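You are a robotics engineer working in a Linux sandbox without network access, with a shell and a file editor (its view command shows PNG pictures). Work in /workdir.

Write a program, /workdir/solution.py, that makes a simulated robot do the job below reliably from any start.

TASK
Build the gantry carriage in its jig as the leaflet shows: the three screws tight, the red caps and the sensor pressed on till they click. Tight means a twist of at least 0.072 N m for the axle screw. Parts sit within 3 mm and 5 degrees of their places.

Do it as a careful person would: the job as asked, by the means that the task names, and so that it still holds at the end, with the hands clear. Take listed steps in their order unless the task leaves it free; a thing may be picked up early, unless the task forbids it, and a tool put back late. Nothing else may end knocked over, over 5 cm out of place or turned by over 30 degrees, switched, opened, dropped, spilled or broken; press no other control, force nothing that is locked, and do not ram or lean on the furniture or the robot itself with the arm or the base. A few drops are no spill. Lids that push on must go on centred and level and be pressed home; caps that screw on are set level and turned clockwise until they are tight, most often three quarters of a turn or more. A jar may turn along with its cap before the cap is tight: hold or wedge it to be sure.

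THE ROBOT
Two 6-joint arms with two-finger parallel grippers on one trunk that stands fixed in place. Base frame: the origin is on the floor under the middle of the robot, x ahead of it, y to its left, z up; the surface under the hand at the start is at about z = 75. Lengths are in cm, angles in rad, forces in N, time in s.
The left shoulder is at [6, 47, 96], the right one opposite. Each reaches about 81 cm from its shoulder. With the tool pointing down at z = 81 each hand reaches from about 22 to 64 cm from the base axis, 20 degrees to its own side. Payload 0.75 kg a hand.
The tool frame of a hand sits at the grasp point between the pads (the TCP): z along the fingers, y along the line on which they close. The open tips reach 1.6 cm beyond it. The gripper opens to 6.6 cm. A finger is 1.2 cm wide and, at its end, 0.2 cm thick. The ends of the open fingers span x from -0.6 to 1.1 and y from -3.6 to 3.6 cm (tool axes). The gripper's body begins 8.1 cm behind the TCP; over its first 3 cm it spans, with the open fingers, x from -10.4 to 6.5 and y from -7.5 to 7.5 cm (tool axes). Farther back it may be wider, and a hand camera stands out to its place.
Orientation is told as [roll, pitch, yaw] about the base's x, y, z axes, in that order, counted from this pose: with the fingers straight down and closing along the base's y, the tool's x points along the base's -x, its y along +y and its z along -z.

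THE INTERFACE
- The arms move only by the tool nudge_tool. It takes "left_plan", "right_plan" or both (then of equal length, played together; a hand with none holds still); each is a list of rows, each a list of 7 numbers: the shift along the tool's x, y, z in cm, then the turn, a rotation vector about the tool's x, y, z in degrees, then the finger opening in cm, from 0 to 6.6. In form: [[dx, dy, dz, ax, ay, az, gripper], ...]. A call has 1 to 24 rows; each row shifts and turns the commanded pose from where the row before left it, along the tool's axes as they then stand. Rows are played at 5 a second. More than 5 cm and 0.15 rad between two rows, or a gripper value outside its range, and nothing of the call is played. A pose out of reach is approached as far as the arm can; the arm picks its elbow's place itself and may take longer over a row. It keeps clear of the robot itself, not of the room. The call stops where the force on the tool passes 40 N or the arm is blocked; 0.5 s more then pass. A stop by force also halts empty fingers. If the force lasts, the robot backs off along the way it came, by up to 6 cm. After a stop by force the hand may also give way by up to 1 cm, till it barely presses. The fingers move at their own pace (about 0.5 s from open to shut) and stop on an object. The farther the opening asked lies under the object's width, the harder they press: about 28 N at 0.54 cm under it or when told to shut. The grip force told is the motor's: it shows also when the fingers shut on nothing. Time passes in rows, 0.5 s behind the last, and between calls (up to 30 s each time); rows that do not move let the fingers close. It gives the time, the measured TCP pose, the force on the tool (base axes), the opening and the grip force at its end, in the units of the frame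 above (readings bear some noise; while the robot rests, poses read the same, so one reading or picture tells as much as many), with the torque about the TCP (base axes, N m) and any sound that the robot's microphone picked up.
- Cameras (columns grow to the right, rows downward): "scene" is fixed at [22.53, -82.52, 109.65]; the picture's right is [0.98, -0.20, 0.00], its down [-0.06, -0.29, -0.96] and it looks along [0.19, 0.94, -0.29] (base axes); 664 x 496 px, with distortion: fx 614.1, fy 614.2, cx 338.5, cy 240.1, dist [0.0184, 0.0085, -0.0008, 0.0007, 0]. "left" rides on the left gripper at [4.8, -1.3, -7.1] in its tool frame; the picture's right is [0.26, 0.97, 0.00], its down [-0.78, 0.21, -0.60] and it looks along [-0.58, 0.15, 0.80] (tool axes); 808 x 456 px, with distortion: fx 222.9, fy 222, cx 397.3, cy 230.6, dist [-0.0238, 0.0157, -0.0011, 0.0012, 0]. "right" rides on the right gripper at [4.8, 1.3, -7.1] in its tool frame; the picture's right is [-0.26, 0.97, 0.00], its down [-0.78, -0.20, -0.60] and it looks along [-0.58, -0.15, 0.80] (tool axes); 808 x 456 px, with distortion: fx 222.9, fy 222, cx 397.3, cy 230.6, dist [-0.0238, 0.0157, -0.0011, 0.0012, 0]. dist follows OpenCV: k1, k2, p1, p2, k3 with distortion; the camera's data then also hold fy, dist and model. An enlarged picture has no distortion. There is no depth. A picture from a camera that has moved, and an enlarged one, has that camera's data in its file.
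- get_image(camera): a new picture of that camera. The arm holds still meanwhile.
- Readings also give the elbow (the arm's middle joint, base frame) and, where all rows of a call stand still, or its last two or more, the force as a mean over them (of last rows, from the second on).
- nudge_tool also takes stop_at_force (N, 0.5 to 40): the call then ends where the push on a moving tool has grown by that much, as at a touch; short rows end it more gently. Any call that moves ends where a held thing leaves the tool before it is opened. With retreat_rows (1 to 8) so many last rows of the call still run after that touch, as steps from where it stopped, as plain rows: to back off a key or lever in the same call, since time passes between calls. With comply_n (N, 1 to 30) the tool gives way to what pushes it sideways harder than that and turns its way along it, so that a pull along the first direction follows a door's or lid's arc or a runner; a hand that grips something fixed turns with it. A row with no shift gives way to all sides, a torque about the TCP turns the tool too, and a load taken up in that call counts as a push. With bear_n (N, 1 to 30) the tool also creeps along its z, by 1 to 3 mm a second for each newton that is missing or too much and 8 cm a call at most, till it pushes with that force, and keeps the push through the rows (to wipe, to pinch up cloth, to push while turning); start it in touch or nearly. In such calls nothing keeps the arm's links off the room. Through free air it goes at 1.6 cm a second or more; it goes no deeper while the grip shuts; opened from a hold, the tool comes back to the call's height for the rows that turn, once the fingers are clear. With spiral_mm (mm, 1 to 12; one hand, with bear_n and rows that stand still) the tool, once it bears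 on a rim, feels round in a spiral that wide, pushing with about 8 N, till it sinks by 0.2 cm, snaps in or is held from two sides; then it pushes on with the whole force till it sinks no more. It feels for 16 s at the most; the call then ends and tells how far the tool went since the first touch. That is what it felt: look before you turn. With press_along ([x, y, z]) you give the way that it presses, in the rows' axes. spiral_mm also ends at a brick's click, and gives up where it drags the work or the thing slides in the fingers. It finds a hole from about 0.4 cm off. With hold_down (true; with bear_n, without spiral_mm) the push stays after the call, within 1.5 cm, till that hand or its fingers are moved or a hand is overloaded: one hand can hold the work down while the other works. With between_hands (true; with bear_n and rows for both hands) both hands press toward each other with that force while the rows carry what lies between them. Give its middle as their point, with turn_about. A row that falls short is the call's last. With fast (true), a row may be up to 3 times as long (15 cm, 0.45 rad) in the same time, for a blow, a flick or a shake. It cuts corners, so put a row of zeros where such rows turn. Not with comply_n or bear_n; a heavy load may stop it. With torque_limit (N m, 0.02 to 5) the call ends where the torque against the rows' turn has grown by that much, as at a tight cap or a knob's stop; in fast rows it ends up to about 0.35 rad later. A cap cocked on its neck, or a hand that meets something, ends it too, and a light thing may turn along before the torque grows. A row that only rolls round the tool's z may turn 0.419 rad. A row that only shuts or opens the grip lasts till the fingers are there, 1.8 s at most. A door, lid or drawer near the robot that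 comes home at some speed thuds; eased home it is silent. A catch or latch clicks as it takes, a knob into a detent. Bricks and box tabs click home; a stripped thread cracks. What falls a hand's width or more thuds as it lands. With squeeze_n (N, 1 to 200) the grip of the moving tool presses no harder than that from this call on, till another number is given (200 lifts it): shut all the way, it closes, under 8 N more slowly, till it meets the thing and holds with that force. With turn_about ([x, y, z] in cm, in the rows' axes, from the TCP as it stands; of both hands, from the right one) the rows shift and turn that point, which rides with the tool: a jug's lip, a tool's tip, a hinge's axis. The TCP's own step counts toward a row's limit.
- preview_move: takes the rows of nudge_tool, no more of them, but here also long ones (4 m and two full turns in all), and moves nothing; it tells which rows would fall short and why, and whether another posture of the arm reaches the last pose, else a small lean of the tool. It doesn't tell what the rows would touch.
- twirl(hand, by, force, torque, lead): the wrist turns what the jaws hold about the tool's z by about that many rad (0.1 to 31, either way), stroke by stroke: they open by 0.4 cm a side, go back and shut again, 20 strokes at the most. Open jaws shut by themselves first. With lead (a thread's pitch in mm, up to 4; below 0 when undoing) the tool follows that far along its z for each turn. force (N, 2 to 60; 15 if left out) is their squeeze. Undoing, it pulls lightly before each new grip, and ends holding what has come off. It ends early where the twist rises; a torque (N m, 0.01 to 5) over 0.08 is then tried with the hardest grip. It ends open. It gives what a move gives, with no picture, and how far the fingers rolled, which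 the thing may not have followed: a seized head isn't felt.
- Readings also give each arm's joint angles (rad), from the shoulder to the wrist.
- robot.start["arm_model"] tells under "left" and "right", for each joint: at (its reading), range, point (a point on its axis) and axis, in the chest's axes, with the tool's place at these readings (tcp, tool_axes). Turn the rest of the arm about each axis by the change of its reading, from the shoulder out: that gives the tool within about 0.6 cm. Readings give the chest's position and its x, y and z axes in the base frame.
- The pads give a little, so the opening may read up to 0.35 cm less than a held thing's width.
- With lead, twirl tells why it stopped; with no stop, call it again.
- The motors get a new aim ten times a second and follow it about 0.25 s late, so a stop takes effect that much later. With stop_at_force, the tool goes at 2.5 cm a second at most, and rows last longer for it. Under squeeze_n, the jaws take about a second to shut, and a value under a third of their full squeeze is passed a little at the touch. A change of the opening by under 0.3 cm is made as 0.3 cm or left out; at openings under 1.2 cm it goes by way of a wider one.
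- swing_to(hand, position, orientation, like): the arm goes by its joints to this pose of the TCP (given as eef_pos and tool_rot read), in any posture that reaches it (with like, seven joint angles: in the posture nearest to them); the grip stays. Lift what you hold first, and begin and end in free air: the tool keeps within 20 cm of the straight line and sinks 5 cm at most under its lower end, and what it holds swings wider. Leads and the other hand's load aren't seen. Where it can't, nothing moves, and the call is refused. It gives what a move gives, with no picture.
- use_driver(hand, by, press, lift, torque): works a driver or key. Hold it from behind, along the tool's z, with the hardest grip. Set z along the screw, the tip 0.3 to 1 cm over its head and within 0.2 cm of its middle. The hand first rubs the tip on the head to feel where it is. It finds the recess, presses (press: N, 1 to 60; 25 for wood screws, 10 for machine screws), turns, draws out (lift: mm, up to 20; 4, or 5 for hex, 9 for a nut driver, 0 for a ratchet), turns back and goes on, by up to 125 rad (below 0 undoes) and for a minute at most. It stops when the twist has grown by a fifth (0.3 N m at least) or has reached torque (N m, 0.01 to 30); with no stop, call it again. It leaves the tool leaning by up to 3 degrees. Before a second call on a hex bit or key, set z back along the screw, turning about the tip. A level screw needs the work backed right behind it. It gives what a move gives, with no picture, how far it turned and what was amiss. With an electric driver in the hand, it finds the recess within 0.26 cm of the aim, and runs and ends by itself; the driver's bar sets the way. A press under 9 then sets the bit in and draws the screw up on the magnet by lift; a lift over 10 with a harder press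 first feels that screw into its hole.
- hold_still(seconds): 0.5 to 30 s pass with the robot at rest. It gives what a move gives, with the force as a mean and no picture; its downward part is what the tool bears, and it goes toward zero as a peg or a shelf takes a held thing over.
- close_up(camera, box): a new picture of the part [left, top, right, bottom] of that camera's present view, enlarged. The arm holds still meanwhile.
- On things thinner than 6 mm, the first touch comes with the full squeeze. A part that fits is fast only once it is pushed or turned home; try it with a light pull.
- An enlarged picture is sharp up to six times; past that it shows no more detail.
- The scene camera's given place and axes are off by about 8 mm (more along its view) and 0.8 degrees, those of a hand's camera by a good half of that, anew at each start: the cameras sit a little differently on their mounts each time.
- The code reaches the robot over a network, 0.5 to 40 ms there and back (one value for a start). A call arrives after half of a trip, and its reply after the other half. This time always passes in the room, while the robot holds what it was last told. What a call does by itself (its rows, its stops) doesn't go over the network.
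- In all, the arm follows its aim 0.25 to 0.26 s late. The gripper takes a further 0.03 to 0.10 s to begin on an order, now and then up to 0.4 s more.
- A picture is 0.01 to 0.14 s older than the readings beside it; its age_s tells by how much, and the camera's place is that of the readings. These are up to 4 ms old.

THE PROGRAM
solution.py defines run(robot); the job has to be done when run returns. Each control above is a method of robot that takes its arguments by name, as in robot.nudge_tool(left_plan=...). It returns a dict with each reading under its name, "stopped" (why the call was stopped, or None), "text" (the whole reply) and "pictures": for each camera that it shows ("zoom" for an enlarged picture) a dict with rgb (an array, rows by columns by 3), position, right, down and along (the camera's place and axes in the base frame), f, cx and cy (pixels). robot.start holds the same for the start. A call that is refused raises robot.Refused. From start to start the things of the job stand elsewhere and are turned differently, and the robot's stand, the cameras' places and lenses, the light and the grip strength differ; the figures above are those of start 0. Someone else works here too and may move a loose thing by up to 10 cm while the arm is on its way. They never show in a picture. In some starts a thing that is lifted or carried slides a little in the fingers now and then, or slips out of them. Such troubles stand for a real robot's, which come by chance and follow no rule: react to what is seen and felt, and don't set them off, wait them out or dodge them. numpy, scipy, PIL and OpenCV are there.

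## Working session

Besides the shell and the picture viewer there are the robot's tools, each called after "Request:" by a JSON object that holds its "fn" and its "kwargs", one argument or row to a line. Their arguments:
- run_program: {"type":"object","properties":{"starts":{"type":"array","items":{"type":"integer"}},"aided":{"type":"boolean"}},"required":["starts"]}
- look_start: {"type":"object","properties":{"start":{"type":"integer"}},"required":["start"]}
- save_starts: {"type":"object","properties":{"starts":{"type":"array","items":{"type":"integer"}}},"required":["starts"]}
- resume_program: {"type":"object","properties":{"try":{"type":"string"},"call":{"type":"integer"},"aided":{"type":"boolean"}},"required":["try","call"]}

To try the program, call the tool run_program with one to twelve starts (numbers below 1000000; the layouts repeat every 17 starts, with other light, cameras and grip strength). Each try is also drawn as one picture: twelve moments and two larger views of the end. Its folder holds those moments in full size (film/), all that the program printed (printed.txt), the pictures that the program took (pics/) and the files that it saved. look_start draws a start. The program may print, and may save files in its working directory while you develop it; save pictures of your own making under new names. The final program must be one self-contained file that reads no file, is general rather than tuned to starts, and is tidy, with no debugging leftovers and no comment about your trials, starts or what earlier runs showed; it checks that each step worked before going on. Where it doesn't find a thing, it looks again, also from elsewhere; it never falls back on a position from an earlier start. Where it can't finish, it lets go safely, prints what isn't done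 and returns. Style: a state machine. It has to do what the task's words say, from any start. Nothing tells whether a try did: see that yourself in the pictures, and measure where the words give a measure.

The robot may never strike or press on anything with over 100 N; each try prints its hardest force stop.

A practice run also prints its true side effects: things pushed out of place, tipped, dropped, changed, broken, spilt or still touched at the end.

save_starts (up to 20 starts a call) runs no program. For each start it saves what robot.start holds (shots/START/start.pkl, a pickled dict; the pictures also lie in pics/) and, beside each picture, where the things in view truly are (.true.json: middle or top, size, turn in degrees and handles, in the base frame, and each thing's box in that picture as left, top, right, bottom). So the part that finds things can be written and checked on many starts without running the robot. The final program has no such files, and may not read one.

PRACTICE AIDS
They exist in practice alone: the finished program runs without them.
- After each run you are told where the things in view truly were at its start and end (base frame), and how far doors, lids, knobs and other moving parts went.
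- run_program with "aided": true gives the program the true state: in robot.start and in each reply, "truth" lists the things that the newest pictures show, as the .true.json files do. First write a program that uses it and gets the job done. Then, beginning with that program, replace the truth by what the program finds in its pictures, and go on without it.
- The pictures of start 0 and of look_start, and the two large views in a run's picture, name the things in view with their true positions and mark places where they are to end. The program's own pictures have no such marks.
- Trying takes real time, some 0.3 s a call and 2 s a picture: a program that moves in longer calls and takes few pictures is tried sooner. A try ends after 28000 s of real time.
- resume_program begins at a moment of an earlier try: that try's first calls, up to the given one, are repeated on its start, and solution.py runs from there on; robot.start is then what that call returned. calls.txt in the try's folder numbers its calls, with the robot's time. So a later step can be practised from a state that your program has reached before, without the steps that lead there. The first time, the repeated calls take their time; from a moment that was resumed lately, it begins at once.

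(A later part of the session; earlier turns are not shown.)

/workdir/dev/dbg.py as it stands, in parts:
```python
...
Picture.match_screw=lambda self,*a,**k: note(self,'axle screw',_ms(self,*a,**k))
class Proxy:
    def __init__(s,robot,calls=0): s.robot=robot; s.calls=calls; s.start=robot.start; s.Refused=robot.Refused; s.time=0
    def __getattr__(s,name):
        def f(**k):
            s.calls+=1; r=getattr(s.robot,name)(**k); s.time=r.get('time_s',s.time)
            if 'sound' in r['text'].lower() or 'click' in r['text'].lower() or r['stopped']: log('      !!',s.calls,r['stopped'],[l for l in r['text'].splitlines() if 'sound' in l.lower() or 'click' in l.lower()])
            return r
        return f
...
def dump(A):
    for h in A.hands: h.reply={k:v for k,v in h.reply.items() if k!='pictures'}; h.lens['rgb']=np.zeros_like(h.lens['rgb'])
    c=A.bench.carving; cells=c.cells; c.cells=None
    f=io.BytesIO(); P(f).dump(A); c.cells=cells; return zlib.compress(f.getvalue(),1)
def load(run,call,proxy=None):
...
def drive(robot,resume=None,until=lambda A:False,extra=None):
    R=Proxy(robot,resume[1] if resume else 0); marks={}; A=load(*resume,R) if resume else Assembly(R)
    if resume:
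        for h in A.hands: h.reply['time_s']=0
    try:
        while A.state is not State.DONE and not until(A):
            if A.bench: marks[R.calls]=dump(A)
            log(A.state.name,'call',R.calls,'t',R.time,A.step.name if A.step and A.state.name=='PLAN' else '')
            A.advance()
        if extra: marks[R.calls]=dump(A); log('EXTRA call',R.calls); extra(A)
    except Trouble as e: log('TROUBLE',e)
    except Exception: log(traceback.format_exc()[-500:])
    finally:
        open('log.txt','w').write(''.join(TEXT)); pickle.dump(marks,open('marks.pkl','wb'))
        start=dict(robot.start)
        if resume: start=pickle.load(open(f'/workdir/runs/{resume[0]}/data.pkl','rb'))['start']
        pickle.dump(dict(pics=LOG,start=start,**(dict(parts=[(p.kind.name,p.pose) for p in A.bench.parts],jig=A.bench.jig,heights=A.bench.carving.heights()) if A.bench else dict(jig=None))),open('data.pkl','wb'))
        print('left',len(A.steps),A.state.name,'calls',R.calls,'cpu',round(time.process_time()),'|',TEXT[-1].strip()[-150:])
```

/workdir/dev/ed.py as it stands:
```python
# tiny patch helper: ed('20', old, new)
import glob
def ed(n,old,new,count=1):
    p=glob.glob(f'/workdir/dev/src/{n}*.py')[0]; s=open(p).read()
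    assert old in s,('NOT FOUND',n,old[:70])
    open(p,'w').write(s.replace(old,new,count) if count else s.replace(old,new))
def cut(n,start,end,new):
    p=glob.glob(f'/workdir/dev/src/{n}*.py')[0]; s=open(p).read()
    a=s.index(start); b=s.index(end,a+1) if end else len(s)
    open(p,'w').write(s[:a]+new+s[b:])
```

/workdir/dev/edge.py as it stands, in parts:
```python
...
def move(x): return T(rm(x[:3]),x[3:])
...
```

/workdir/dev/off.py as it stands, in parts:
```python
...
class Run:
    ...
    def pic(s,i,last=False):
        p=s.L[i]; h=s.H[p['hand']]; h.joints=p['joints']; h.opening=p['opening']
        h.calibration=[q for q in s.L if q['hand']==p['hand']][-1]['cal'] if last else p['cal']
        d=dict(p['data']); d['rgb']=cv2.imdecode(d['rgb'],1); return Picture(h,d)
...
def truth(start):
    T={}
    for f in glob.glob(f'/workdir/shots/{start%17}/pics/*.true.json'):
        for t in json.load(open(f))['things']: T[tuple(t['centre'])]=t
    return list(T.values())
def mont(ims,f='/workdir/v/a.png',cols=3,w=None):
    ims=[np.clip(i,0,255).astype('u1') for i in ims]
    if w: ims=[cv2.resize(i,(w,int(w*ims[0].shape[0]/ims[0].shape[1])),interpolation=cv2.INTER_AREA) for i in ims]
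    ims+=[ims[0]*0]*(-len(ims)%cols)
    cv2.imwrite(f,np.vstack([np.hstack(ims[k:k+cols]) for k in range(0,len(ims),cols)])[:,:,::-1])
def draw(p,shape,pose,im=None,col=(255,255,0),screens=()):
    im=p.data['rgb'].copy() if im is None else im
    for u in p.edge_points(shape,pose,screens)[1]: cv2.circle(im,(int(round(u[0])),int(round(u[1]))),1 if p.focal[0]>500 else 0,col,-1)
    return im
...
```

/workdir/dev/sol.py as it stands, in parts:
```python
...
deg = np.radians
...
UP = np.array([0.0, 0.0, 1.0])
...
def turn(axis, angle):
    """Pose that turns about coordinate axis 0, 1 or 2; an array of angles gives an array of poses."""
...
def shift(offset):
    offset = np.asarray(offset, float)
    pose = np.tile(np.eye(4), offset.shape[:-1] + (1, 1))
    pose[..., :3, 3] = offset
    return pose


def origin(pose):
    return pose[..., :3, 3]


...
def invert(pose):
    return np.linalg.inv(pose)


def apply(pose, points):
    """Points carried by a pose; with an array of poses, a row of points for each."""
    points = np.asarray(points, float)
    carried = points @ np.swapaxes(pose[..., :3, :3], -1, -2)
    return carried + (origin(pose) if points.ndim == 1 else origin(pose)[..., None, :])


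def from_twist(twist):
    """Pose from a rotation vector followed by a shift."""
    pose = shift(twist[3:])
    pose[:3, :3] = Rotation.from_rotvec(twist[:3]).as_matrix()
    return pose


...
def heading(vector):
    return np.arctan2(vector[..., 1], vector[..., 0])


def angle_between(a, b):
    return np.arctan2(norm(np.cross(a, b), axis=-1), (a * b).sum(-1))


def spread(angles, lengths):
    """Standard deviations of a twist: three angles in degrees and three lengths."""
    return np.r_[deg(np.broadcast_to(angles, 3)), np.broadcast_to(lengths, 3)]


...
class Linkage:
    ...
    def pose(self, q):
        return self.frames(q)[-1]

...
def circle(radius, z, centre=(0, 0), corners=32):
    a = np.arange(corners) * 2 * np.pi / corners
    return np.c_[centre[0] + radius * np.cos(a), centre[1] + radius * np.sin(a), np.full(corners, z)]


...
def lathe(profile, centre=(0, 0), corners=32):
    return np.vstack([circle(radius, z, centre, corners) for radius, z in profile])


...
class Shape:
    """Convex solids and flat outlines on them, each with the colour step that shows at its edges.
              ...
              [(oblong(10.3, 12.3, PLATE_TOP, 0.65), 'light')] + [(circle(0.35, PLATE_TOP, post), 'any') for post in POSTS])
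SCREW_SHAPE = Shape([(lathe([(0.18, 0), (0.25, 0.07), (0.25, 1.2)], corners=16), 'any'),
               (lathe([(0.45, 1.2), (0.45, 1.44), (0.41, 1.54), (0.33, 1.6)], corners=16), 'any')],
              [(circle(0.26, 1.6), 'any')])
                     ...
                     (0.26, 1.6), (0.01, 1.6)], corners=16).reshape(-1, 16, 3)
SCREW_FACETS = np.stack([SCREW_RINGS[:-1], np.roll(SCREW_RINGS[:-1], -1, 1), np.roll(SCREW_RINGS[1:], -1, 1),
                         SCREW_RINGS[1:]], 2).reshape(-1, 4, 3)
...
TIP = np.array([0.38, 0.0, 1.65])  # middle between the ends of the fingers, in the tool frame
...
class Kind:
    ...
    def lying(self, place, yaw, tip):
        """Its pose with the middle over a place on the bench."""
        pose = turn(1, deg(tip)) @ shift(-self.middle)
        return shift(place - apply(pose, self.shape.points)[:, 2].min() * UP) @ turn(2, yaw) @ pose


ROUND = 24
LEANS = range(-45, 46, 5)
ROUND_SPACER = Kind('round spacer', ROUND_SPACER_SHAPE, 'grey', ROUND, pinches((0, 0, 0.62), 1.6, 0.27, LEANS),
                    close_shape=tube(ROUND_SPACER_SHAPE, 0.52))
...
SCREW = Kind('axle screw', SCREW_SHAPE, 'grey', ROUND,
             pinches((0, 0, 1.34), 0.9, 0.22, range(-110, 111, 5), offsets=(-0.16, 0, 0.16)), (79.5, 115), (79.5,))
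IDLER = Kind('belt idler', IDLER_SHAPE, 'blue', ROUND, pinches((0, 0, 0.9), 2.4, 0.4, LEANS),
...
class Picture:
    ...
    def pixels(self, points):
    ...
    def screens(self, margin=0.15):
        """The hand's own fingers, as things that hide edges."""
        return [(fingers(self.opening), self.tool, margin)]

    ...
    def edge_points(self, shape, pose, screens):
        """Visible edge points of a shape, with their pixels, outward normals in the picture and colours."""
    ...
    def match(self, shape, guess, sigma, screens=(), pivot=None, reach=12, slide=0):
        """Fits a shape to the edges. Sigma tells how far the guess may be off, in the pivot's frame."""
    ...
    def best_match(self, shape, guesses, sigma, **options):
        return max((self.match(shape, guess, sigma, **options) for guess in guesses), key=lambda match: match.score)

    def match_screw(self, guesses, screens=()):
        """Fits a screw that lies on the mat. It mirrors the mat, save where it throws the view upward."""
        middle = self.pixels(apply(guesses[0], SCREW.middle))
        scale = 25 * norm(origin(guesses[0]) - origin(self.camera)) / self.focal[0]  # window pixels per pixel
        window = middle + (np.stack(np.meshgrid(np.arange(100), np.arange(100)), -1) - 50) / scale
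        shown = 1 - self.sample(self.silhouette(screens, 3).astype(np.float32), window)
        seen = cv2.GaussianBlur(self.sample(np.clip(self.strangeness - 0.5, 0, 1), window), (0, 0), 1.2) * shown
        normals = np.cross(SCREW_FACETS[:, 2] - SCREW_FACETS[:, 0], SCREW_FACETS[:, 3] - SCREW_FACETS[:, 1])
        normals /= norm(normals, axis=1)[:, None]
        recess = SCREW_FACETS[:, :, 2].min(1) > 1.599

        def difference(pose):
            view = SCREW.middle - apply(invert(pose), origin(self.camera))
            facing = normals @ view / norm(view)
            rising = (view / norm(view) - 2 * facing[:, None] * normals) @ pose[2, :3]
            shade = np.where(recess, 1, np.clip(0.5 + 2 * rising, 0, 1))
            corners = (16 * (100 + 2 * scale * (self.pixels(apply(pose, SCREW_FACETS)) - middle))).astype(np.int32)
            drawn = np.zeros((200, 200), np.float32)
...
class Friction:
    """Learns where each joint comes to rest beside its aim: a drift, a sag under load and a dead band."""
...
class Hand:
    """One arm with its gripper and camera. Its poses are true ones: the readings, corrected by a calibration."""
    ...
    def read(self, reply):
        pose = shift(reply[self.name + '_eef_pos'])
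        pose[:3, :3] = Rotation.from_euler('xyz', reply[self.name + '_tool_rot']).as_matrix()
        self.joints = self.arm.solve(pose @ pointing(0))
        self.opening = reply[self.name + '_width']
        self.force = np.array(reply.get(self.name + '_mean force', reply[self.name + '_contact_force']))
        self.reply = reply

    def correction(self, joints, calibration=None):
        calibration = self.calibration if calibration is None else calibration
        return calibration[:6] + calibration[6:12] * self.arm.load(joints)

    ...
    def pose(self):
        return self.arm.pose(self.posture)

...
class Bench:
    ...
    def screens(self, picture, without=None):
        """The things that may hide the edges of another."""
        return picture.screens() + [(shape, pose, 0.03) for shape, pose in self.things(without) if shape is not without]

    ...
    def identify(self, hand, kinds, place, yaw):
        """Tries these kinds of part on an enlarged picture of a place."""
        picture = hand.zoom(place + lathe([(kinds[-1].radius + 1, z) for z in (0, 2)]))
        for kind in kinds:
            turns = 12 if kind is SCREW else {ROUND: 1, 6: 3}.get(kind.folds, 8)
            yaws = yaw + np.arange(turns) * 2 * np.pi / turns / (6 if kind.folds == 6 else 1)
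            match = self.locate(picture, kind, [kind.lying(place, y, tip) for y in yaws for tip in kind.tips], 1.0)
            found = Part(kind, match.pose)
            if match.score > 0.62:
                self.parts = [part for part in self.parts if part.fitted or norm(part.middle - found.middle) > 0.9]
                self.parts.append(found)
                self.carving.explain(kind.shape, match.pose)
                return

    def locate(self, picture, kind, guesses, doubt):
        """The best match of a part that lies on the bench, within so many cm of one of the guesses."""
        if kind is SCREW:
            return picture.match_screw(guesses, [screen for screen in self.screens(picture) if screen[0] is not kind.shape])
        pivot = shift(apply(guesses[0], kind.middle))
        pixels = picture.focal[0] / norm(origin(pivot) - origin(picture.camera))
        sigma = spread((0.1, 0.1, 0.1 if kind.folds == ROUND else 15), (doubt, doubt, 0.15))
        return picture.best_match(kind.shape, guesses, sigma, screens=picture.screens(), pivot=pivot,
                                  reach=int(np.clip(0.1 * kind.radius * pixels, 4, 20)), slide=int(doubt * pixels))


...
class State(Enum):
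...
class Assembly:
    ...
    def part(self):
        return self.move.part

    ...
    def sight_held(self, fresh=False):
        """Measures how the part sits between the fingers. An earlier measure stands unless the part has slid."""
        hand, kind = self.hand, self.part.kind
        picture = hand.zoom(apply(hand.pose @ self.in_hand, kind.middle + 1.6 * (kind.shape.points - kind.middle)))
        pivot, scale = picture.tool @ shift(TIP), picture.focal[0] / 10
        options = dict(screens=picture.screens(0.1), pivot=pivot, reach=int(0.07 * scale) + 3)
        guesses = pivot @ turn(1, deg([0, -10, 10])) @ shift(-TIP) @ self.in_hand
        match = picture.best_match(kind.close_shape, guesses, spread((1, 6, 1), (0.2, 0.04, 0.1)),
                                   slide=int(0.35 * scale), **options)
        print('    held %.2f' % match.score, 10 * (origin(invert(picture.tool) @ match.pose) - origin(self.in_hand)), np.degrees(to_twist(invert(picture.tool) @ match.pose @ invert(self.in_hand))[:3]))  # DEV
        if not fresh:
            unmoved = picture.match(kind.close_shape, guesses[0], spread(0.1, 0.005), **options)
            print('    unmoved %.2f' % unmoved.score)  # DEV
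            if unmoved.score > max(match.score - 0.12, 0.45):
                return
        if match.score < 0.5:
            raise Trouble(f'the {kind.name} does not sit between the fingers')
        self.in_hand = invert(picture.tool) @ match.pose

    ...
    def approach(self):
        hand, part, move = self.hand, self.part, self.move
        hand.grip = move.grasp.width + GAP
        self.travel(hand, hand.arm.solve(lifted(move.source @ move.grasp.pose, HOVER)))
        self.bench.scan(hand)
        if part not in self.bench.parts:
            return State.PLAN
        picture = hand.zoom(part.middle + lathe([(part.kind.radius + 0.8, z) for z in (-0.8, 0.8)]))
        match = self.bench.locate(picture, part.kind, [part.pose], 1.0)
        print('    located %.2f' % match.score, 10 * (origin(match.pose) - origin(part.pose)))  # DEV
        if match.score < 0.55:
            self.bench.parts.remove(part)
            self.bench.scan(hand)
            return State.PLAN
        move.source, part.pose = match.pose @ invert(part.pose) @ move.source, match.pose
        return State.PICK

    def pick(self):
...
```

View /workdir/v/a.png

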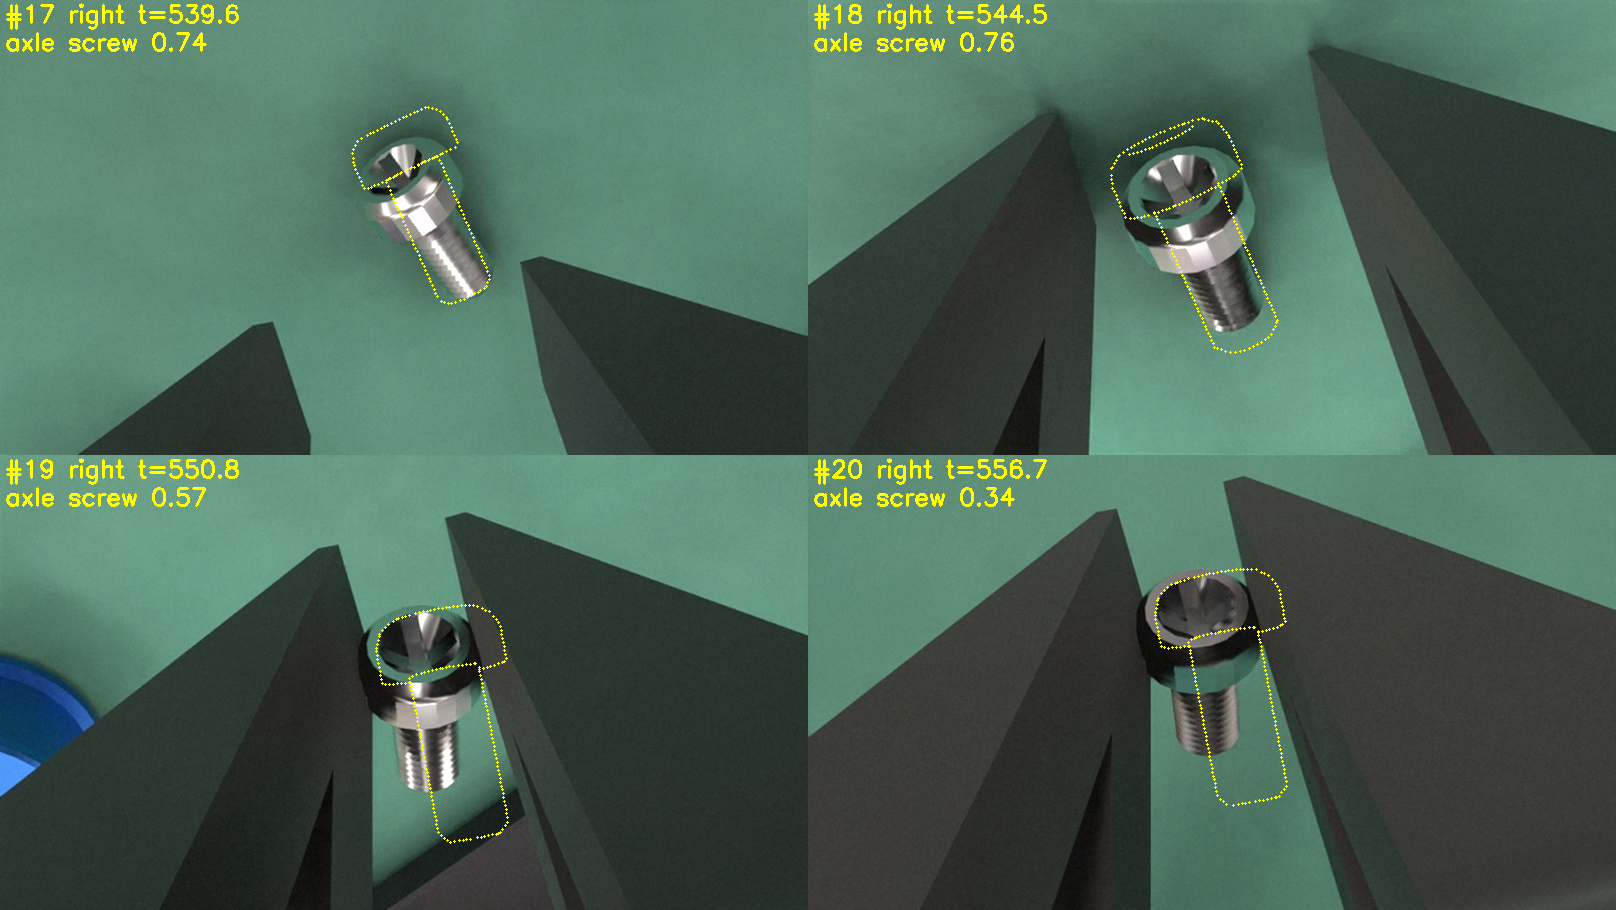

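```bash
cd /workdir/dev; cat > t19.py <<'EOF'
from off import *
from collections import Counter
for n in ('axle screw','home sensor','idler cap','belt idler','tool plate','round spacer'):
    print(n,Counter((t['tilt'],t['centre'][2],tuple(t['size'])) for s in range(17) for t in truth(s) if t['name']==n))
R=Run('025_start0'); ims=[]
S=Shape([(s,'any') for s in SCREW_SHAPE.solids],[(circle(r,z,corners=16),'any') for r,z in ((0.26,1.6),(0.33,1.6))])
for i in (17,18):
    P=R.pic(i); pose=R.L[i]['fits'][-1][1]; mid=apply(pose,SCREW.middle); mid[2]=apply(pose,SCREW_SHAPE.points)[:,2].min()
    for tip in (79.5,115):
        m=P.match_screw([SCREW.lying(mid,heading(pose[:3,2])+k,tip) for k in (0,)],P.screens())
        pv=shift(apply(m.pose,SCREW.middle))
        e=P.match(S,m.pose,spread((.1,.1,5),(.1,.1,.15)),P.screens(),pv,reach=8,slide=8)
        print(i,tip,'%.2f %.2f'%(m.score,e.score),10*(origin(e.pose)-origin(m.pose)))
        if tip<100: ims.append(draw(P,S,e.pose)[50:400,230:580]); best=e.pose
import dbg
tool=R.pic(18).tool; inh=invert(tool)@best; inh=shift([0,-apply(inh,[0,0,1.34])[1],0])@inh; print(apply(inh,[0,0,1.34]),inh[:3,2])
for i in (19,20):
    P=R.pic(i); pv=P.tool@shift(TIP)
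    e=P.best_match(S,pv@turn(1,deg([0,-10,10]))@shift(-TIP)@inh,spread((6,6,6),(.2,.04,.1)),screens=P.screens(0.05),pivot=pv,reach=10,slide=40)
    h=invert(P.tool)@e.pose; print(i,e.score,apply(h,[0,0,1.34]),h[:3,2],origin(h)); ims.append(draw(P,S,e.pose,screens=P.screens(0.05))[50:400,230:580])
mont(ims,cols=4)
EOF
python3 t19.py
```

```text
axle screw Counter({(78, 75.3, (0.9, 0.9, 1.6)): 49, (77, 75.4, (0.9, 0.9, 1.6)): 1, (115, 75.7, (0.9, 0.9, 1.6)): 1})
home sensor Counter()
idler cap Counter({(0, 75.5, (1.4, 1.4, 1.1)): 17})
belt idler Counter({(0, 75.7, (2.4, 2.4, 1.4)): 34})
tool plate Counter({(0, 76.6, (12.4, 10.4, 3.1)): 17})
round spacer Counter({(0, 75.5, (1.6, 1.6, 1.0)): 68})
17 79.5 0.96 0.60 [0.03 0.32 0.14]
17 115 0.83 0.35 [-1.26  0.76 -0.55]
18 79.5 0.92 0.55 [ 0.93  0.4  -0.63]
18 115 0.76 0.24 [ 0.69  0.77 -0.41]
[-0.    0.    1.31] [ 0.96 -0.03 -0.27]
19 0.5418502202643172 [-0.11  0.    1.3 ] [ 0.97 -0.02 -0.22] [-1.41  0.03  1.6 ]
20 0.5327510917030568 [-0.08 -0.01  1.25] [ 0.98  0.02 -0.2 ] [-1.39 -0.04  1.52]
```

View /workdir/v/a.png

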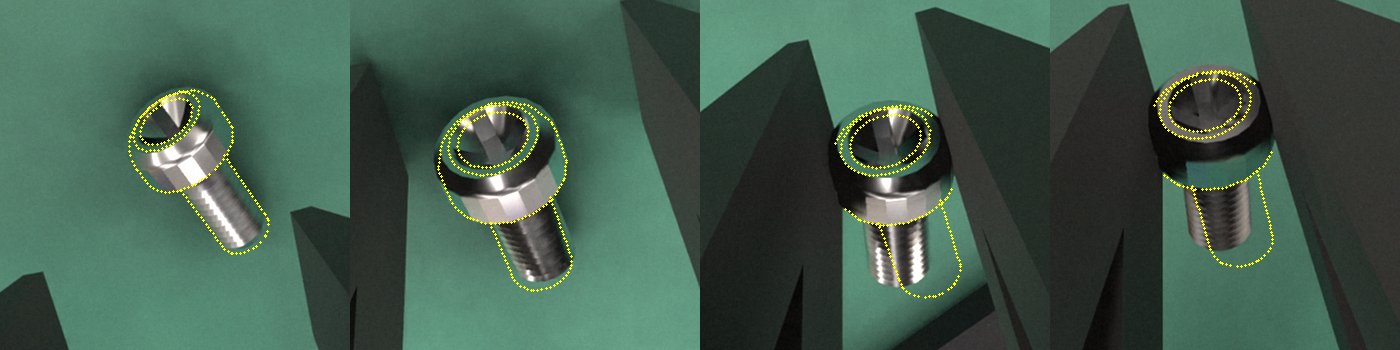

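```bash
cd /workdir/dev; cat > t20.py <<'EOF'
from off import *
R=Run('025_start0')
def model(a):
    rs,zt,rt,zh,z2,r3,z3,r4,r5=a
    return Shape([(lathe([(rt,0),(rs,zt),(rs,zh)],corners=16),'any'),(lathe([(0.45,zh),(0.45,z2),(r3,z3),(r4,1.6)],corners=16),'any')],[(circle(r,1.6,corners=16),'any') for r in (r4,r5)])
a=np.array([0.225,0.05,0.18,1.2,1.42,0.41,1.52,0.33,0.26])
Ps=[R.pic(i) for i in (17,18,19,20)]; poses=[]
for P,i in zip(Ps[:2],(17,18)):
    pose=R.L[i]['fits'][-1][1]; mid=apply(pose,SCREW.middle); mid[2]=apply(pose,SCREW_SHAPE.points)[:,2].min()
    poses.append(P.match_screw([SCREW.lying(mid,heading(pose[:3,2]),78)],P.screens()).pose)
inh=invert(Ps[1].tool)@poses[1]; inh=shift([0,-apply(inh,[0,0,1.34])[1],0])@inh
S=model(a); hd=shift(apply(inh,[0,0,1.34]))
for P in Ps[2:]:
    poses.append(P.best_match(S,P.tool@hd@turn(2,deg([0,-10,10]))@invert(hd)@inh,spread(6,(.2,.04,.1)),screens=P.screens(0.05),pivot=P.tool@hd,reach=10,slide=40).pose)
def fit(a):
    S=model(a); ms=[P.match(S,p,spread(3,0.1),P.screens(0.05),reach=6) for P,p in zip(Ps,poses)]; return ms
best=np.mean([m.score for m in fit(a)]); print(best)
for it in range(3):
  for k in range(len(a)):
    for d in (0.02,-0.02,0.01,-0.01):
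        b=a.copy(); b[k]+=d; ms=fit(b); s=np.mean([m.score for m in ms])
        if s>best+0.002: a,best,poses=b,s,[m.pose for m in ms]
  print(a.round(3).tolist(),best)
S=model(a); ims=[]
for P,p in zip(Ps,poses):
    c=P.pixels(apply(p,SCREW.middle)).astype(int); im=cv2.resize(P.data['rgb'][c[1]-130:c[1]+130,c[0]-100:c[0]+100],None,fx=2.2,fy=2.2,interpolation=cv2.INTER_CUBIC)
    for u in P.edge_points(S,p,P.screens(0.05))[1]: cv2.circle(im,tuple(((u-c+[100.5,130.5])*2.2).astype(int)),1,(255,0,0),-1)
    ims.append(im); h=invert(P.tool)@p; print(np.degrees(angle_between(p[:3,2],UP)),apply(h,[0,0,1.34]),h[:3,2])
mont(ims,cols=4)
EOF
python3 t20.py
```

```text
0.7287985728979268
[0.235, 0.04, 0.18, 1.21, 1.42, 0.41, 1.52, 0.34, 0.26] 0.8130896080516574
[0.235, 0.05, 0.18, 1.21, 1.42, 0.41, 1.52, 0.34, 0.26] 0.8225600385453327
[0.235, 0.05, 0.18, 1.21, 1.42, 0.41, 1.52, 0.34, 0.26] 0.8225600385453327
74.46604464516533 [0.61 0.13 4.  ] [ 0.9  -0.27 -0.34]
74.19964816994673 [ 0.25 -0.11  0.96] [ 0.93 -0.07 -0.36]
74.30587798763764 [0.14 0.01 0.98] [ 0.93  0.13 -0.35]
23.948062646421924 [-0.21 -0.03  1.47] [ 0.94  0.14 -0.32]
```

View /workdir/v/a.png

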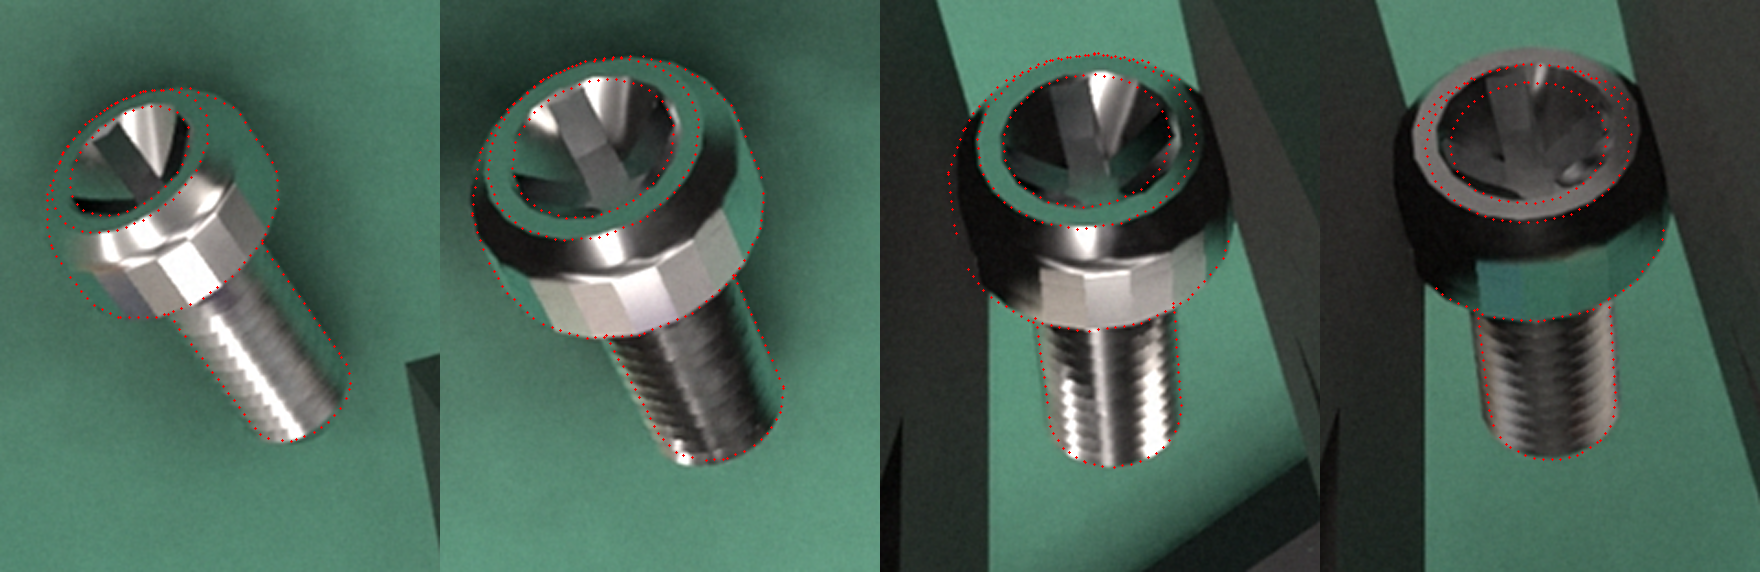

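```bash
cd /workdir/dev; python3 - <<'EOF'
s=open('t20.py').read()
s=s.replace("rs,zt,rt,zh,z2,r3,z3,r4,r5=a","rs,zt,rt,zh,z2,r3,z3,r4,r5,z0,rh,top=a").replace("(rt,0)","(rt,z0)").replace("(0.45,zh),(0.45,z2)","(rh,zh),(rh,z2)").replace("(r4,1.6)","(r4,top)").replace("circle(r,1.6","circle(r,top")
s=s.replace("[0.225,0.05,0.18,1.2,1.42,0.41,1.52,0.33,0.26]","[0.24,0.1,0.19,1.2,1.42,0.42,1.52,0.35,0.27,0.05,0.46,1.6]")
s=s.replace("ms=[P.match(S,p,spread(3,0.1),P.screens(0.05),reach=6) for P,p in zip(Ps,poses)]","ms=[P.match(S,p,spread((.01,.01,3),(.1,.1,.001)),P.screens(0.05),shift(apply(p,SCREW.middle)),reach=6) for P,p in zip(Ps[:2],poses)]")
s=s.replace("ms=fit(b); s=np.mean([m.score for m in ms])","ms=fit(b); s=np.mean([m.score for m in ms])").replace("[m.pose for m in ms]\n","[m.pose for m in ms]+poses[2:]\n")
s=s.replace("S=model(a); ims=[]","""S=model(a); ims=[]
inh=invert(Ps[1].tool)@poses[1]; inh=shift([0,-apply(inh,[0,0,1.34])[1],0])@inh; hd=shift(apply(inh,[0,0,1.34]))
for k in (2,3):
    P=Ps[k]; m=P.best_match(S,[P.tool@hd@shift([x,0,0])@turn(2,deg(y))@invert(hd)@inh for y in (0,-10,10) for x in (-0.1,0,0.1)],spread(6,(.2,.04,.05)),screens=P.screens(0.05),pivot=P.tool@hd,reach=8); poses[k]=m.pose; print(m.score)""")
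open('t20.py','w').write(s)
EOF
python3 t20.py
```

```text
0.7016795865633075
[0.25, 0.1, 0.19, 1.19, 1.42, 0.44, 1.53, 0.37, 0.28, 0.03, 0.46, 1.6] 0.8386770935158032
[0.25, 0.1, 0.18, 1.19, 1.41, 0.44, 1.53, 0.37, 0.28, 0.03, 0.46, 1.6] 0.847362104477854
[0.25, 0.1, 0.18, 1.19, 1.41, 0.44, 1.53, 0.37, 0.28, 0.03, 0.46, 1.6] 0.847362104477854
0.7957446808510639
0.9695652173913043
77.99676897222521 [0.5  0.11 4.25] [ 0.92 -0.28 -0.29]
78.00068876409513 [ 0.09 -0.14  1.21] [ 0.95 -0.07 -0.29]
77.05974858624435 [-0.05  0.    1.26] [ 0.95  0.11 -0.3 ]
24.925751143237868 [-0.07 -0.01  1.29] [ 0.94  0.15 -0.3 ]
```

```bash
cd /workdir/dev; cat > /tmp/p.py <<'EOF'
import sys; sys.path.insert(0,'/workdir/dev')
from ed import *
cut('20','SCREW_SHAPE =','SCREW_FACETS =','''SHANK, HEAD = [(0.18, 0), (0.25, 0.1), (0.25, 1.2)], [(0.455, 1.2), (0.455, 1.41), (0.435, 1.53), (0.365, 1.6)]
SCREW_SHAPE = Shape([(lathe(profile, corners=16), 'any') for profile in (SHANK, HEAD)],
                    [(circle(radius, 1.6, corners=16), 'any') for radius in (0.275, 0.365)])
SCREW_RINGS = lathe(SHANK + HEAD + [(0.275, 1.601), (0.01, 1.601)], corners=16).reshape(-1, 16, 3)
''')
ed('30',"min(1) > 1.599","min(1) > 1.6")
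ed('25',"(79.5, 115), (79.5,))","(78, 115), (78,))")
ed('25','''

ROUND = 24''','''
    def guesses(self, place, yaw):
        """The ways it may lie at a place, of which the first has this yaw."""
        turns = 12 if self is SCREW else {ROUND: 1, 6: 3}.get(self.folds, 8)
        yaws = yaw + np.arange(turns) * 2 * np.pi / turns / (6 if self.folds == 6 else 1)
        return [self.lying(place, yaw, tip) for yaw in yaws for tip in self.tips]


ROUND = 24''')
cut('60',"            turns = 12 if kind is SCREW","            found = Part","            match = self.locate(picture, kind, kind.guesses(place, yaw), 1.0)\n")
ed('60','''            return picture.match_screw(guesses, [screen for screen in self.screens(picture) if screen[0] is not kind.shape])
''','''            screens = [screen for screen in self.screens(picture) if screen[0] is not kind.shape]
            return picture.match_screw(guesses, screens)
''')
ed('90','''        match = self.bench.locate(picture, part.kind, [part.pose], 1.0)
''','''        match = self.bench.locate(picture, part.kind, [part.pose], 1.0)
        if len(part.kind.tips) > 1:
            place = np.r_[apply(match.pose, part.kind.middle)[:2], self.bench.level]
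            other = self.bench.locate(picture, part.kind, part.kind.guesses(place, 0), 0.5)
            if other.score > match.score + 0.04 and angle_between(other.pose[:3, 2], part.pose[:3, 2]) > deg(20):
                print('    lies otherwise %.2f %.2f' % (other.score, match.score))  # DEV
                part.pose = other.pose
                return State.PLAN
''')
cut('90',"        pivot, scale = picture.tool @ shift(TIP)","        print('    held","""        pivot, scale = picture.tool @ shift(apply(self.in_hand @ self.move.grasp.pose, TIP)), picture.focal[0] / 10
        options = dict(screens=picture.screens(0.08), pivot=pivot, reach=int(0.07 * scale) + 3)
        crosswise = np.cross(self.in_hand[:3, 2], [0, 1, 0])
        sways, offsets = ((0, -10, 10), (0, -0.1, 0.1)) if kind is SCREW else ((0,), (0,))
        guesses = [pivot @ from_twist(np.r_[deg(sway * crosswise + [0, pitch, 0]), offset, 0, 0]) @ invert(pivot)
                   @ picture.tool @ self.in_hand for pitch in (0, -10, 10) for sway in sways for offset in offsets]
        play = 6 if kind is SCREW else 1
        match = max((picture.best_match(kind.close_shape, guesses[::every], spread((play, 6, play), (0.2, 0.04, 0.08)),
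                                        slide=int(slide * scale), **options) for slide, every in ((0, 1), (0.35, len(offsets)))),
                    key=lambda match: match.score)
""")
EOF
python3 /tmp/p.py; cd ..; dev/rs 025_start0 489 'len(A.steps)==7'
```

```text
(no output)
```

Request:
{"fn": "resume_program", "kwargs": {
  "try": "025_start0",
  "call": 489
}}

```text
start 0: the program ran to its end; ended at 588 s after 54 calls; force stops 0; side effects: none; picture: runs/026_start0/film.png
truly, at the start (base frame, cm): round spacer middle [55.0, -5.9, 75.5], turned -25.0 degrees; round spacer middle [23.6, 1.4, 75.5], turned 62.0 degrees; hexagon spacer middle [45.6, 23.1, 75.5], turned 127.0 degrees; round spacer middle [52.0, 10.8, 75.5], turned 9.0 degrees; round spacer middle [37.6, 21.7, 75.5], turned -128.0 degrees; hexagon spacer middle [37.7, 13.6, 75.5], turned -111.0 degrees; guide wheel middle [56.5, -0.2, 75.5], turned 72.0 degrees; guide wheel middle [54.5, 32.7, 75.5], turned 161.0 degrees; guide wheel middle [34.5, 42.1, 75.5], turned 52.0 degrees; tool plate middle [28.4, 22.1, 76.6], turned -91.0 degrees; belt idler middle [32.5, -26.4, 75.7], turned -123.0 degrees; belt idler middle [36.9, -11.9, 75.7], turned 161.0 degrees; axle screw middle [49.8, -12.3, 75.3], turned -17.0 degrees; axle screw middle [31.9, -10.8, 75.3], turned 104.0 degrees; axle screw middle [27.5, -23.8, 75.3], turned -41.0 degrees; idler cap middle [46.5, 17.0, 75.5], turned 5.0 degrees
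truly, at the end (base frame, cm): round spacer middle [43.2, -3.5, 79.0], turned -27.0 degrees; round spacer middle [43.2, -3.5, 76.9], turned -84.0 degrees; hexagon spacer middle [35.9, 0.8, 76.9], turned 30.0 degrees; guide wheel middle [35.9, 0.8, 77.9], turned -7.0 degrees; guide wheel middle [43.1, -3.5, 77.9], turned -114.0 degrees; tool plate middle [39.6, 0.7, 81.0], turned -90.0 degrees; belt idler middle [32.5, -26.4, 75.7], turned -123.0 degrees; belt idler middle [36.9, -11.9, 75.7], turned 161.0 degrees; axle screw middle [49.8, -12.3, 75.3], turned -17.0 degrees; axle screw middle [31.2, -18.1, 75.3], turned -8.0 degrees; axle screw middle [27.5, -23.8, 75.3], turned -41.0 degrees; idler cap middle [46.5, 17.0, 75.5], turned 5.0 degrees; idler cap middle [35.0, -35.3, 75.5], turned 151.0 degrees; axle plate middle [39.5, 0.8, 77.7], turned -90.0 degrees; electric cross screwdriver shaft middle [51.5, -19.9, 80.5], turned to -0.0 degrees (shut 0.0, open 360.0); way bar (green end pushed in: it drives in; red: o middle [50.9, -19.9, 85.8], slid to 0.5 (shut -0.5, open 0.5)
truly, parts that move: way bar (green end pushed in: it drives in; red: o slides from -5 (shut) to 5 (open) mm: 5 at the start, 5 to 5 on the way, 5 at the end; electric cross screwdriver shaft turns from 0 (shut) to 360 (open) degrees: -0 at the start, -0 to -0 on the way, -0 at the end
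left 8 PICK calls 543 cpu 6 | TROUBLE the axle screw was not gripped
```

```bash
cd /workdir; dev/lg 026_start0 | head -70
```

```text
 lies otherwise 0.97 0.83 #1
PLAN call 493 t 537.3 axle screw in the rear left post
 move right False 9.5 [ 32.27 -10.23 75.41] [ 31.39 -18.68 75.41] tilts [7, 7]
 located 0.97 [0.36 0.06 0. ] #3
 felt 0.029474520086807843 located 0.95 [-0.27 0.05 0.29] #4
 gripped 0.79 [0.74 2.01 0.69]
 held 0.96 [-0.48 -0.25 -0.47] [ 1.11 -0.72 0.97] #5
SET_DOWN call 513 t 554.0 
 held 0.97 [ 0.03 0.02 -0.03] [ 2.71 0.06 -0.21] #6
 unmoved 0.95
PLAN call 522 t 565.6 axle screw in the rear left post
 move left True 3.4 [ 31.35 -18.78 75.4 ] [43.06 4.95 79.58] tilts [38, 40]
 located 0.94 [1.01 0.86 0. ] #8
 felt 0.4026840412358297 located 0.83 [-5.58 7.1 4.03] #9
 gripped 0.0 [-2.7 -0.49 -0.55]
TROUBLE the axle screw was not gripped
```

```bash
cd /workdir; python3 dev/off.py 026_start0 "7:10" 3 640 0.9; sed -n '/left True/,$p' runs/026_start0/log.txt | grep step
```

```text
      step [-4.42 -2.12  4.26] [-0.31  0.03 -0.1 ] None [-2.6 12.7  2.5]
      step [-3.34  0.43  0.  ] [-0.48  0.28 -0.21] None [-1.2  6.9 -1.8]
      step [-0.42  2.23  1.18] [ 0.22 -0.29  0.2 ] None [  2.7 -13.2  -4.3]
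      step [-0.42  2.13  1.18] [ 0.22 -0.29  0.2 ] None [  3.5 -13.5  -4. ]
      step [0.14 0.28 2.39] [-0.41 -0.46  0.18] None [ 1.   0.4 -3. ]
      step [-1.41  2.42 -4.78] [1.1  0.36 0.34] None [ 2.2 -6.4  0.4]
      step [ 0.17  2.89 -5.4 ] [ 1.29 -0.15  0.24] 0 [-0.8  3.5  3.7]
      step [-3.13 -1.57  3.03] [-0.11  0.06  0.15] 0 [  5.3 -14.4  -5.3]
      step [-2.62 -2.45  3.08] [-0.38  0.05 -0.  ] 0 [ 3.1 -5.8 -4.3]
      step [-2.57 -1.49  0.96] [-0.03 -0.33 -0.42] 0 [-0.9  4.6 -2. ]
      step [-2.49 -0.82 -0.02] [-0.12 -0.18 -0.49] 0 [-0.9  2.6 -0.7]
```

View /workdir/v/a.png

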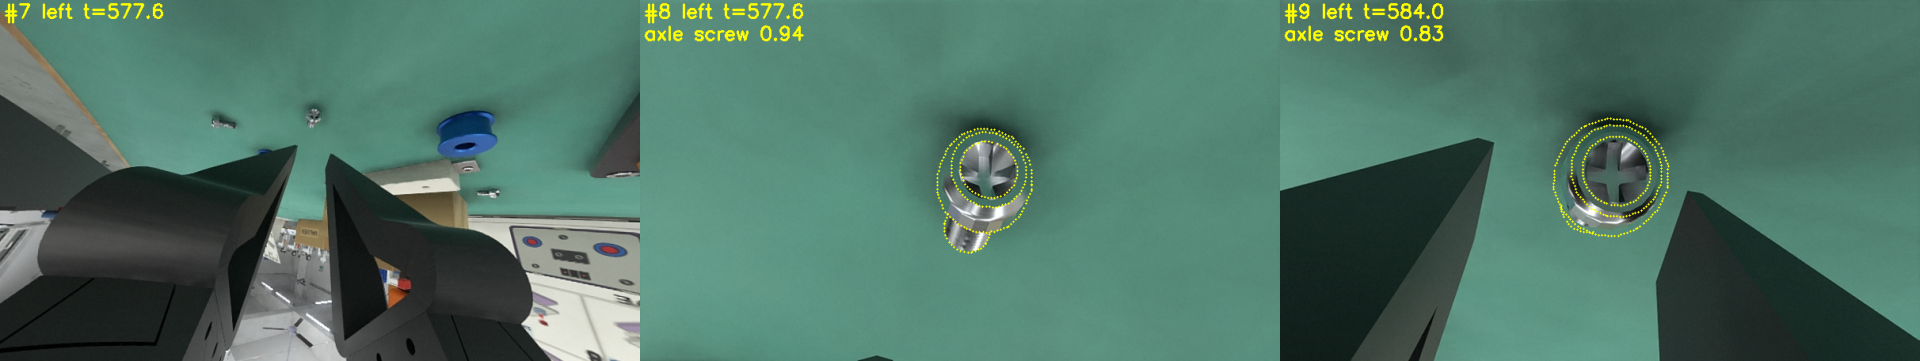

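```bash
cd /workdir/dev; head -c 400 ../runs/026_start0/calls.txt | head -3; python3 - <<'EOF'
s=open('dbg.py').read()
s=s.replace("class Proxy:","""FR=[]
_learn=Friction.learn; _follow=Hand.follow
def follow(self,postures,push=None,stride=3.5):
    before=self.joints; aim0=self.aim; _follow(self,postures,push,stride)
    FR.append(dict(hand=self.name,before=before,aim0=aim0,after=self.joints,aim=self.aim,push=push,want=postures[-1]-self.correction(self.joints),prev=postures[-2]-self.correction(self.joints) if len(postures)>1 else before,load=self.arm.load(self.joints),time=self.reply['time_s'],force=self.force))
Hand.follow=follow
class Proxy:""")
s=s.replace("pickle.dump(marks,open('marks.pkl','wb'))","pickle.dump(marks,open('marks.pkl','wb')); pickle.dump(FR,open('fr.pkl','wb'))")
open('dbg.py','w').write(s)
EOF
cd ..; dev/rs 0 0 'len(A.steps)==8'
```

```text
1 0.8 s swing_to
2 3.9 s nudge_tool
3 4.6 s nudge_tool
```

Request:
{"fn": "run_program", "kwargs": {
  "starts": [1,2,3]
}}

```text
start 1: the program ran to its end; ended at 588 s after 511 calls; force stops 0; side effects: none; picture: runs/027_start1/film.png
truly, at the start (base frame, cm): round spacer middle [56.6, -11.3, 75.5], turned -157.0 degrees; round spacer middle [48.6, 5.7, 75.5], turned -23.0 degrees; hexagon spacer middle [26.3, 7.6, 75.5], turned -156.0 degrees; round spacer middle [44.8, 8.4, 75.5], turned -116.0 degrees; round spacer middle [57.2, 21.8, 75.5], turned 110.0 degrees; hexagon spacer middle [23.3, 32.0, 75.5], turned 80.0 degrees; guide wheel middle [43.5, 17.9, 75.5], turned 2.0 degrees; guide wheel middle [47.1, 33.9, 75.5], turned 137.0 degrees; guide wheel middle [46.7, 26.5, 75.5], turned 69.0 degrees; tool plate middle [28.1, 19.3, 76.6], turned 100.0 degrees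; belt idler middle [50.4, -6.6, 75.7], turned 178.0 degrees; belt idler middle [36.7, -23.1, 75.7], turned 5.0 degrees; axle screw middle [24.9, -8.2, 75.3], turned 51.0 degrees; axle screw middle [35.2, -27.6, 75.3], turned -51.0 degrees; axle screw middle [22.2, -25.2, 75.3], turned -165.0 degrees; idler cap middle [32.5, -31.6, 75.5], turned -165.0 degrees
truly, at the end (base frame, cm): round spacer middle [43.2, -8.5, 76.9], turned 169.0 degrees; round spacer middle [43.1, -0.1, 79.0], turned 69.0 degrees; hexagon spacer middle [36.5, -7.6, 76.9], turned 178.0 degrees; round spacer middle [43.2, -8.5, 79.0], turned 30.0 degrees; hexagon spacer middle [36.0, -4.2, 78.0], turned 152.0 degrees; guide wheel middle [43.2, -8.5, 77.9], turned 87.0 degrees; guide wheel middle [43.1, -0.1, 77.9], turned -110.0 degrees; guide wheel middle [36.0, -4.3, 76.9], turned -91.0 degrees; tool plate middle [39.6, -4.3, 81.0], turned -90.0 degrees; belt idler middle [50.4, -6.6, 75.7], turned 178.0 degrees; belt idler middle [36.7, -23.1, 75.7], turned 5.0 degrees; axle screw middle [24.9, -8.2, 75.3], turned 51.0 degrees; axle screw middle [35.2, -27.6, 75.3], turned -51.0 degrees; axle screw middle [22.2, -25.2, 75.3], turned -165.0 degrees; idler cap middle [32.5, -31.6, 75.5], turned -165.0 degrees; idler cap middle [23.7, -4.1, 75.5], turned -1.0 degrees
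left 8 NEXT_STEP calls 511 cpu 30 | inspected 0.87 [ 0.82 -1.05  1.57] [-0.24 -0.16  0.06]

start 2: the program ran to its end; ended at 505 s after 478 calls; force stops 0; side effects: none; picture: runs/027_start2/film.png
truly, at the start (base frame, cm): round spacer middle [55.0, -9.8, 75.5], turned -167.0 degrees; round spacer middle [36.2, 18.0, 75.5], turned -166.0 degrees; hexagon spacer middle [56.2, 35.3, 75.5], turned -36.0 degrees; round spacer middle [23.7, 3.4, 75.5], turned 50.0 degrees; round spacer middle [31.9, 33.6, 75.5], turned -17.0 degrees; hexagon spacer middle [37.5, 13.9, 75.5], turned -122.0 degrees; guide wheel middle [39.7, 34.4, 75.5], turned -7.0 degrees; guide wheel middle [49.7, 6.4, 75.5], turned -130.0 degrees; guide wheel middle [46.5, 40.2, 75.5], turned -69.0 degrees; tool plate middle [25.4, 20.8, 76.6], turned -90.0 degrees; belt idler middle [22.4, -1.6, 75.7], turned -159.0 degrees; belt idler middle [29.6, 2.6, 75.7], turned -78.0 degrees; axle screw middle [51.9, -1.2, 75.3], turned 75.0 degrees; axle screw middle [31.7, -13.7, 75.3], turned 178.0 degrees; axle screw middle [26.0, -4.1, 75.3], turned 149.0 degrees; idler cap middle [59.1, -3.3, 75.5], turned -58.0 degrees
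truly, at the end (base frame, cm): round spacer middle [55.0, -9.8, 75.5], turned -167.0 degrees; round spacer middle [43.1, 5.0, 76.9], turned 73.0 degrees; hexagon spacer middle [35.9, 0.8, 76.9], turned 150.0 degrees; round spacer middle [43.1, -3.4, 76.9], turned -112.0 degrees; round spacer middle [43.1, 5.0, 79.0], turned -156.0 degrees; hexagon spacer middle [44.8, 18.9, 75.5], turned -131.0 degrees; guide wheel middle [43.1, 5.0, 77.9], turned 73.0 degrees; guide wheel middle [35.9, 0.8, 77.9], turned 90.0 degrees; guide wheel middle [43.1, -3.4, 77.9], turned 47.0 degrees; tool plate middle [25.4, 20.8, 76.6], turned -90.0 degrees; belt idler middle [22.4, -1.6, 75.7], turned -159.0 degrees; belt idler middle [29.6, 2.6, 75.7], turned -78.0 degrees; axle screw middle [51.9, -1.2, 75.3], turned 75.0 degrees; axle screw middle [31.7, -13.7, 75.3], turned 178.0 degrees; axle screw middle [26.0, -4.1, 75.3], turned 149.0 degrees; idler cap middle [59.1, -3.3, 75.5], turned -58.0 degrees
left 11 DONE calls 478 cpu 25 | way [[29.0, -45.0, 103.0], [29.0, -45.0, 103.0], [29.0, -45.0, 103.0]] 3.5

start 3: the program ran to its end; ended at 371 s after 357 calls; force stops 0; side effects: none; picture: runs/027_start3/film.png
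truly, at the start (base frame, cm): round spacer middle [41.9, -12.4, 75.5], turned -148.0 degrees; round spacer middle [50.8, 17.1, 75.5], turned 27.0 degrees; hexagon spacer middle [63.4, 15.4, 75.5], turned -120.0 degrees; round spacer middle [55.9, -5.3, 75.5], turned -27.0 degrees; round spacer middle [36.8, 34.9, 75.5], turned -85.0 degrees; hexagon spacer middle [61.6, 26.5, 75.5], turned 136.0 degrees; guide wheel middle [61.3, -7.3, 75.5], turned -99.0 degrees; guide wheel middle [60.2, 34.4, 75.5], turned 3.0 degrees; guide wheel middle [60.3, 10.2, 75.5], turned 166.0 degrees; tool plate middle [40.2, 25.1, 76.6], turned -176.0 degrees; belt idler middle [35.2, -27.5, 75.7], turned 113.0 degrees; belt idler middle [60.7, 2.8, 75.7], turned -113.0 degrees; axle screw middle [31.1, 8.4, 75.3], turned -103.0 degrees; axle screw middle [37.1, -13.0, 75.3], turned -38.0 degrees; axle screw middle [42.2, -17.0, 75.3], turned 132.0 degrees; idler cap middle [51.0, -10.2, 75.5], turned 49.0 degrees
truly, at the end (base frame, cm): round spacer middle [41.9, -12.4, 75.5], turned -148.0 degrees; round spacer middle [48.2, 1.6, 76.9], turned 149.0 degrees; hexagon spacer middle [63.4, 15.4, 75.5], turned -120.0 degrees; round spacer middle [55.9, -5.3, 75.5], turned -27.0 degrees; round spacer middle [48.1, 10.0, 76.9], turned 26.0 degrees; hexagon spacer middle [41.0, 5.8, 76.9], turned 151.0 degrees; guide wheel middle [61.3, -7.3, 75.5], turned -99.0 degrees; guide wheel middle [48.2, 10.0, 77.9], turned -33.0 degrees; guide wheel middle [48.2, 1.6, 77.9], turned 133.0 degrees; tool plate middle [40.2, 25.1, 76.6], turned -176.0 degrees; belt idler middle [35.2, -27.5, 75.7], turned 113.0 degrees; belt idler middle [60.7, 2.8, 75.7], turned -113.0 degrees; axle screw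 middle [31.1, 8.4, 75.3], turned -103.0 degrees; axle screw middle [37.1, -13.0, 75.3], turned -38.0 degrees; axle screw middle [42.2, -17.0, 75.3], turned 132.0 degrees; idler cap middle [51.0, -10.2, 75.5], turned 49.0 degrees
left 13 DONE calls 357 cpu 18 | way [[29.0, -45.0, 103.0], [29.0, -45.0, 103.0], [29.0, -45.0, 103.0]] 3.5
```

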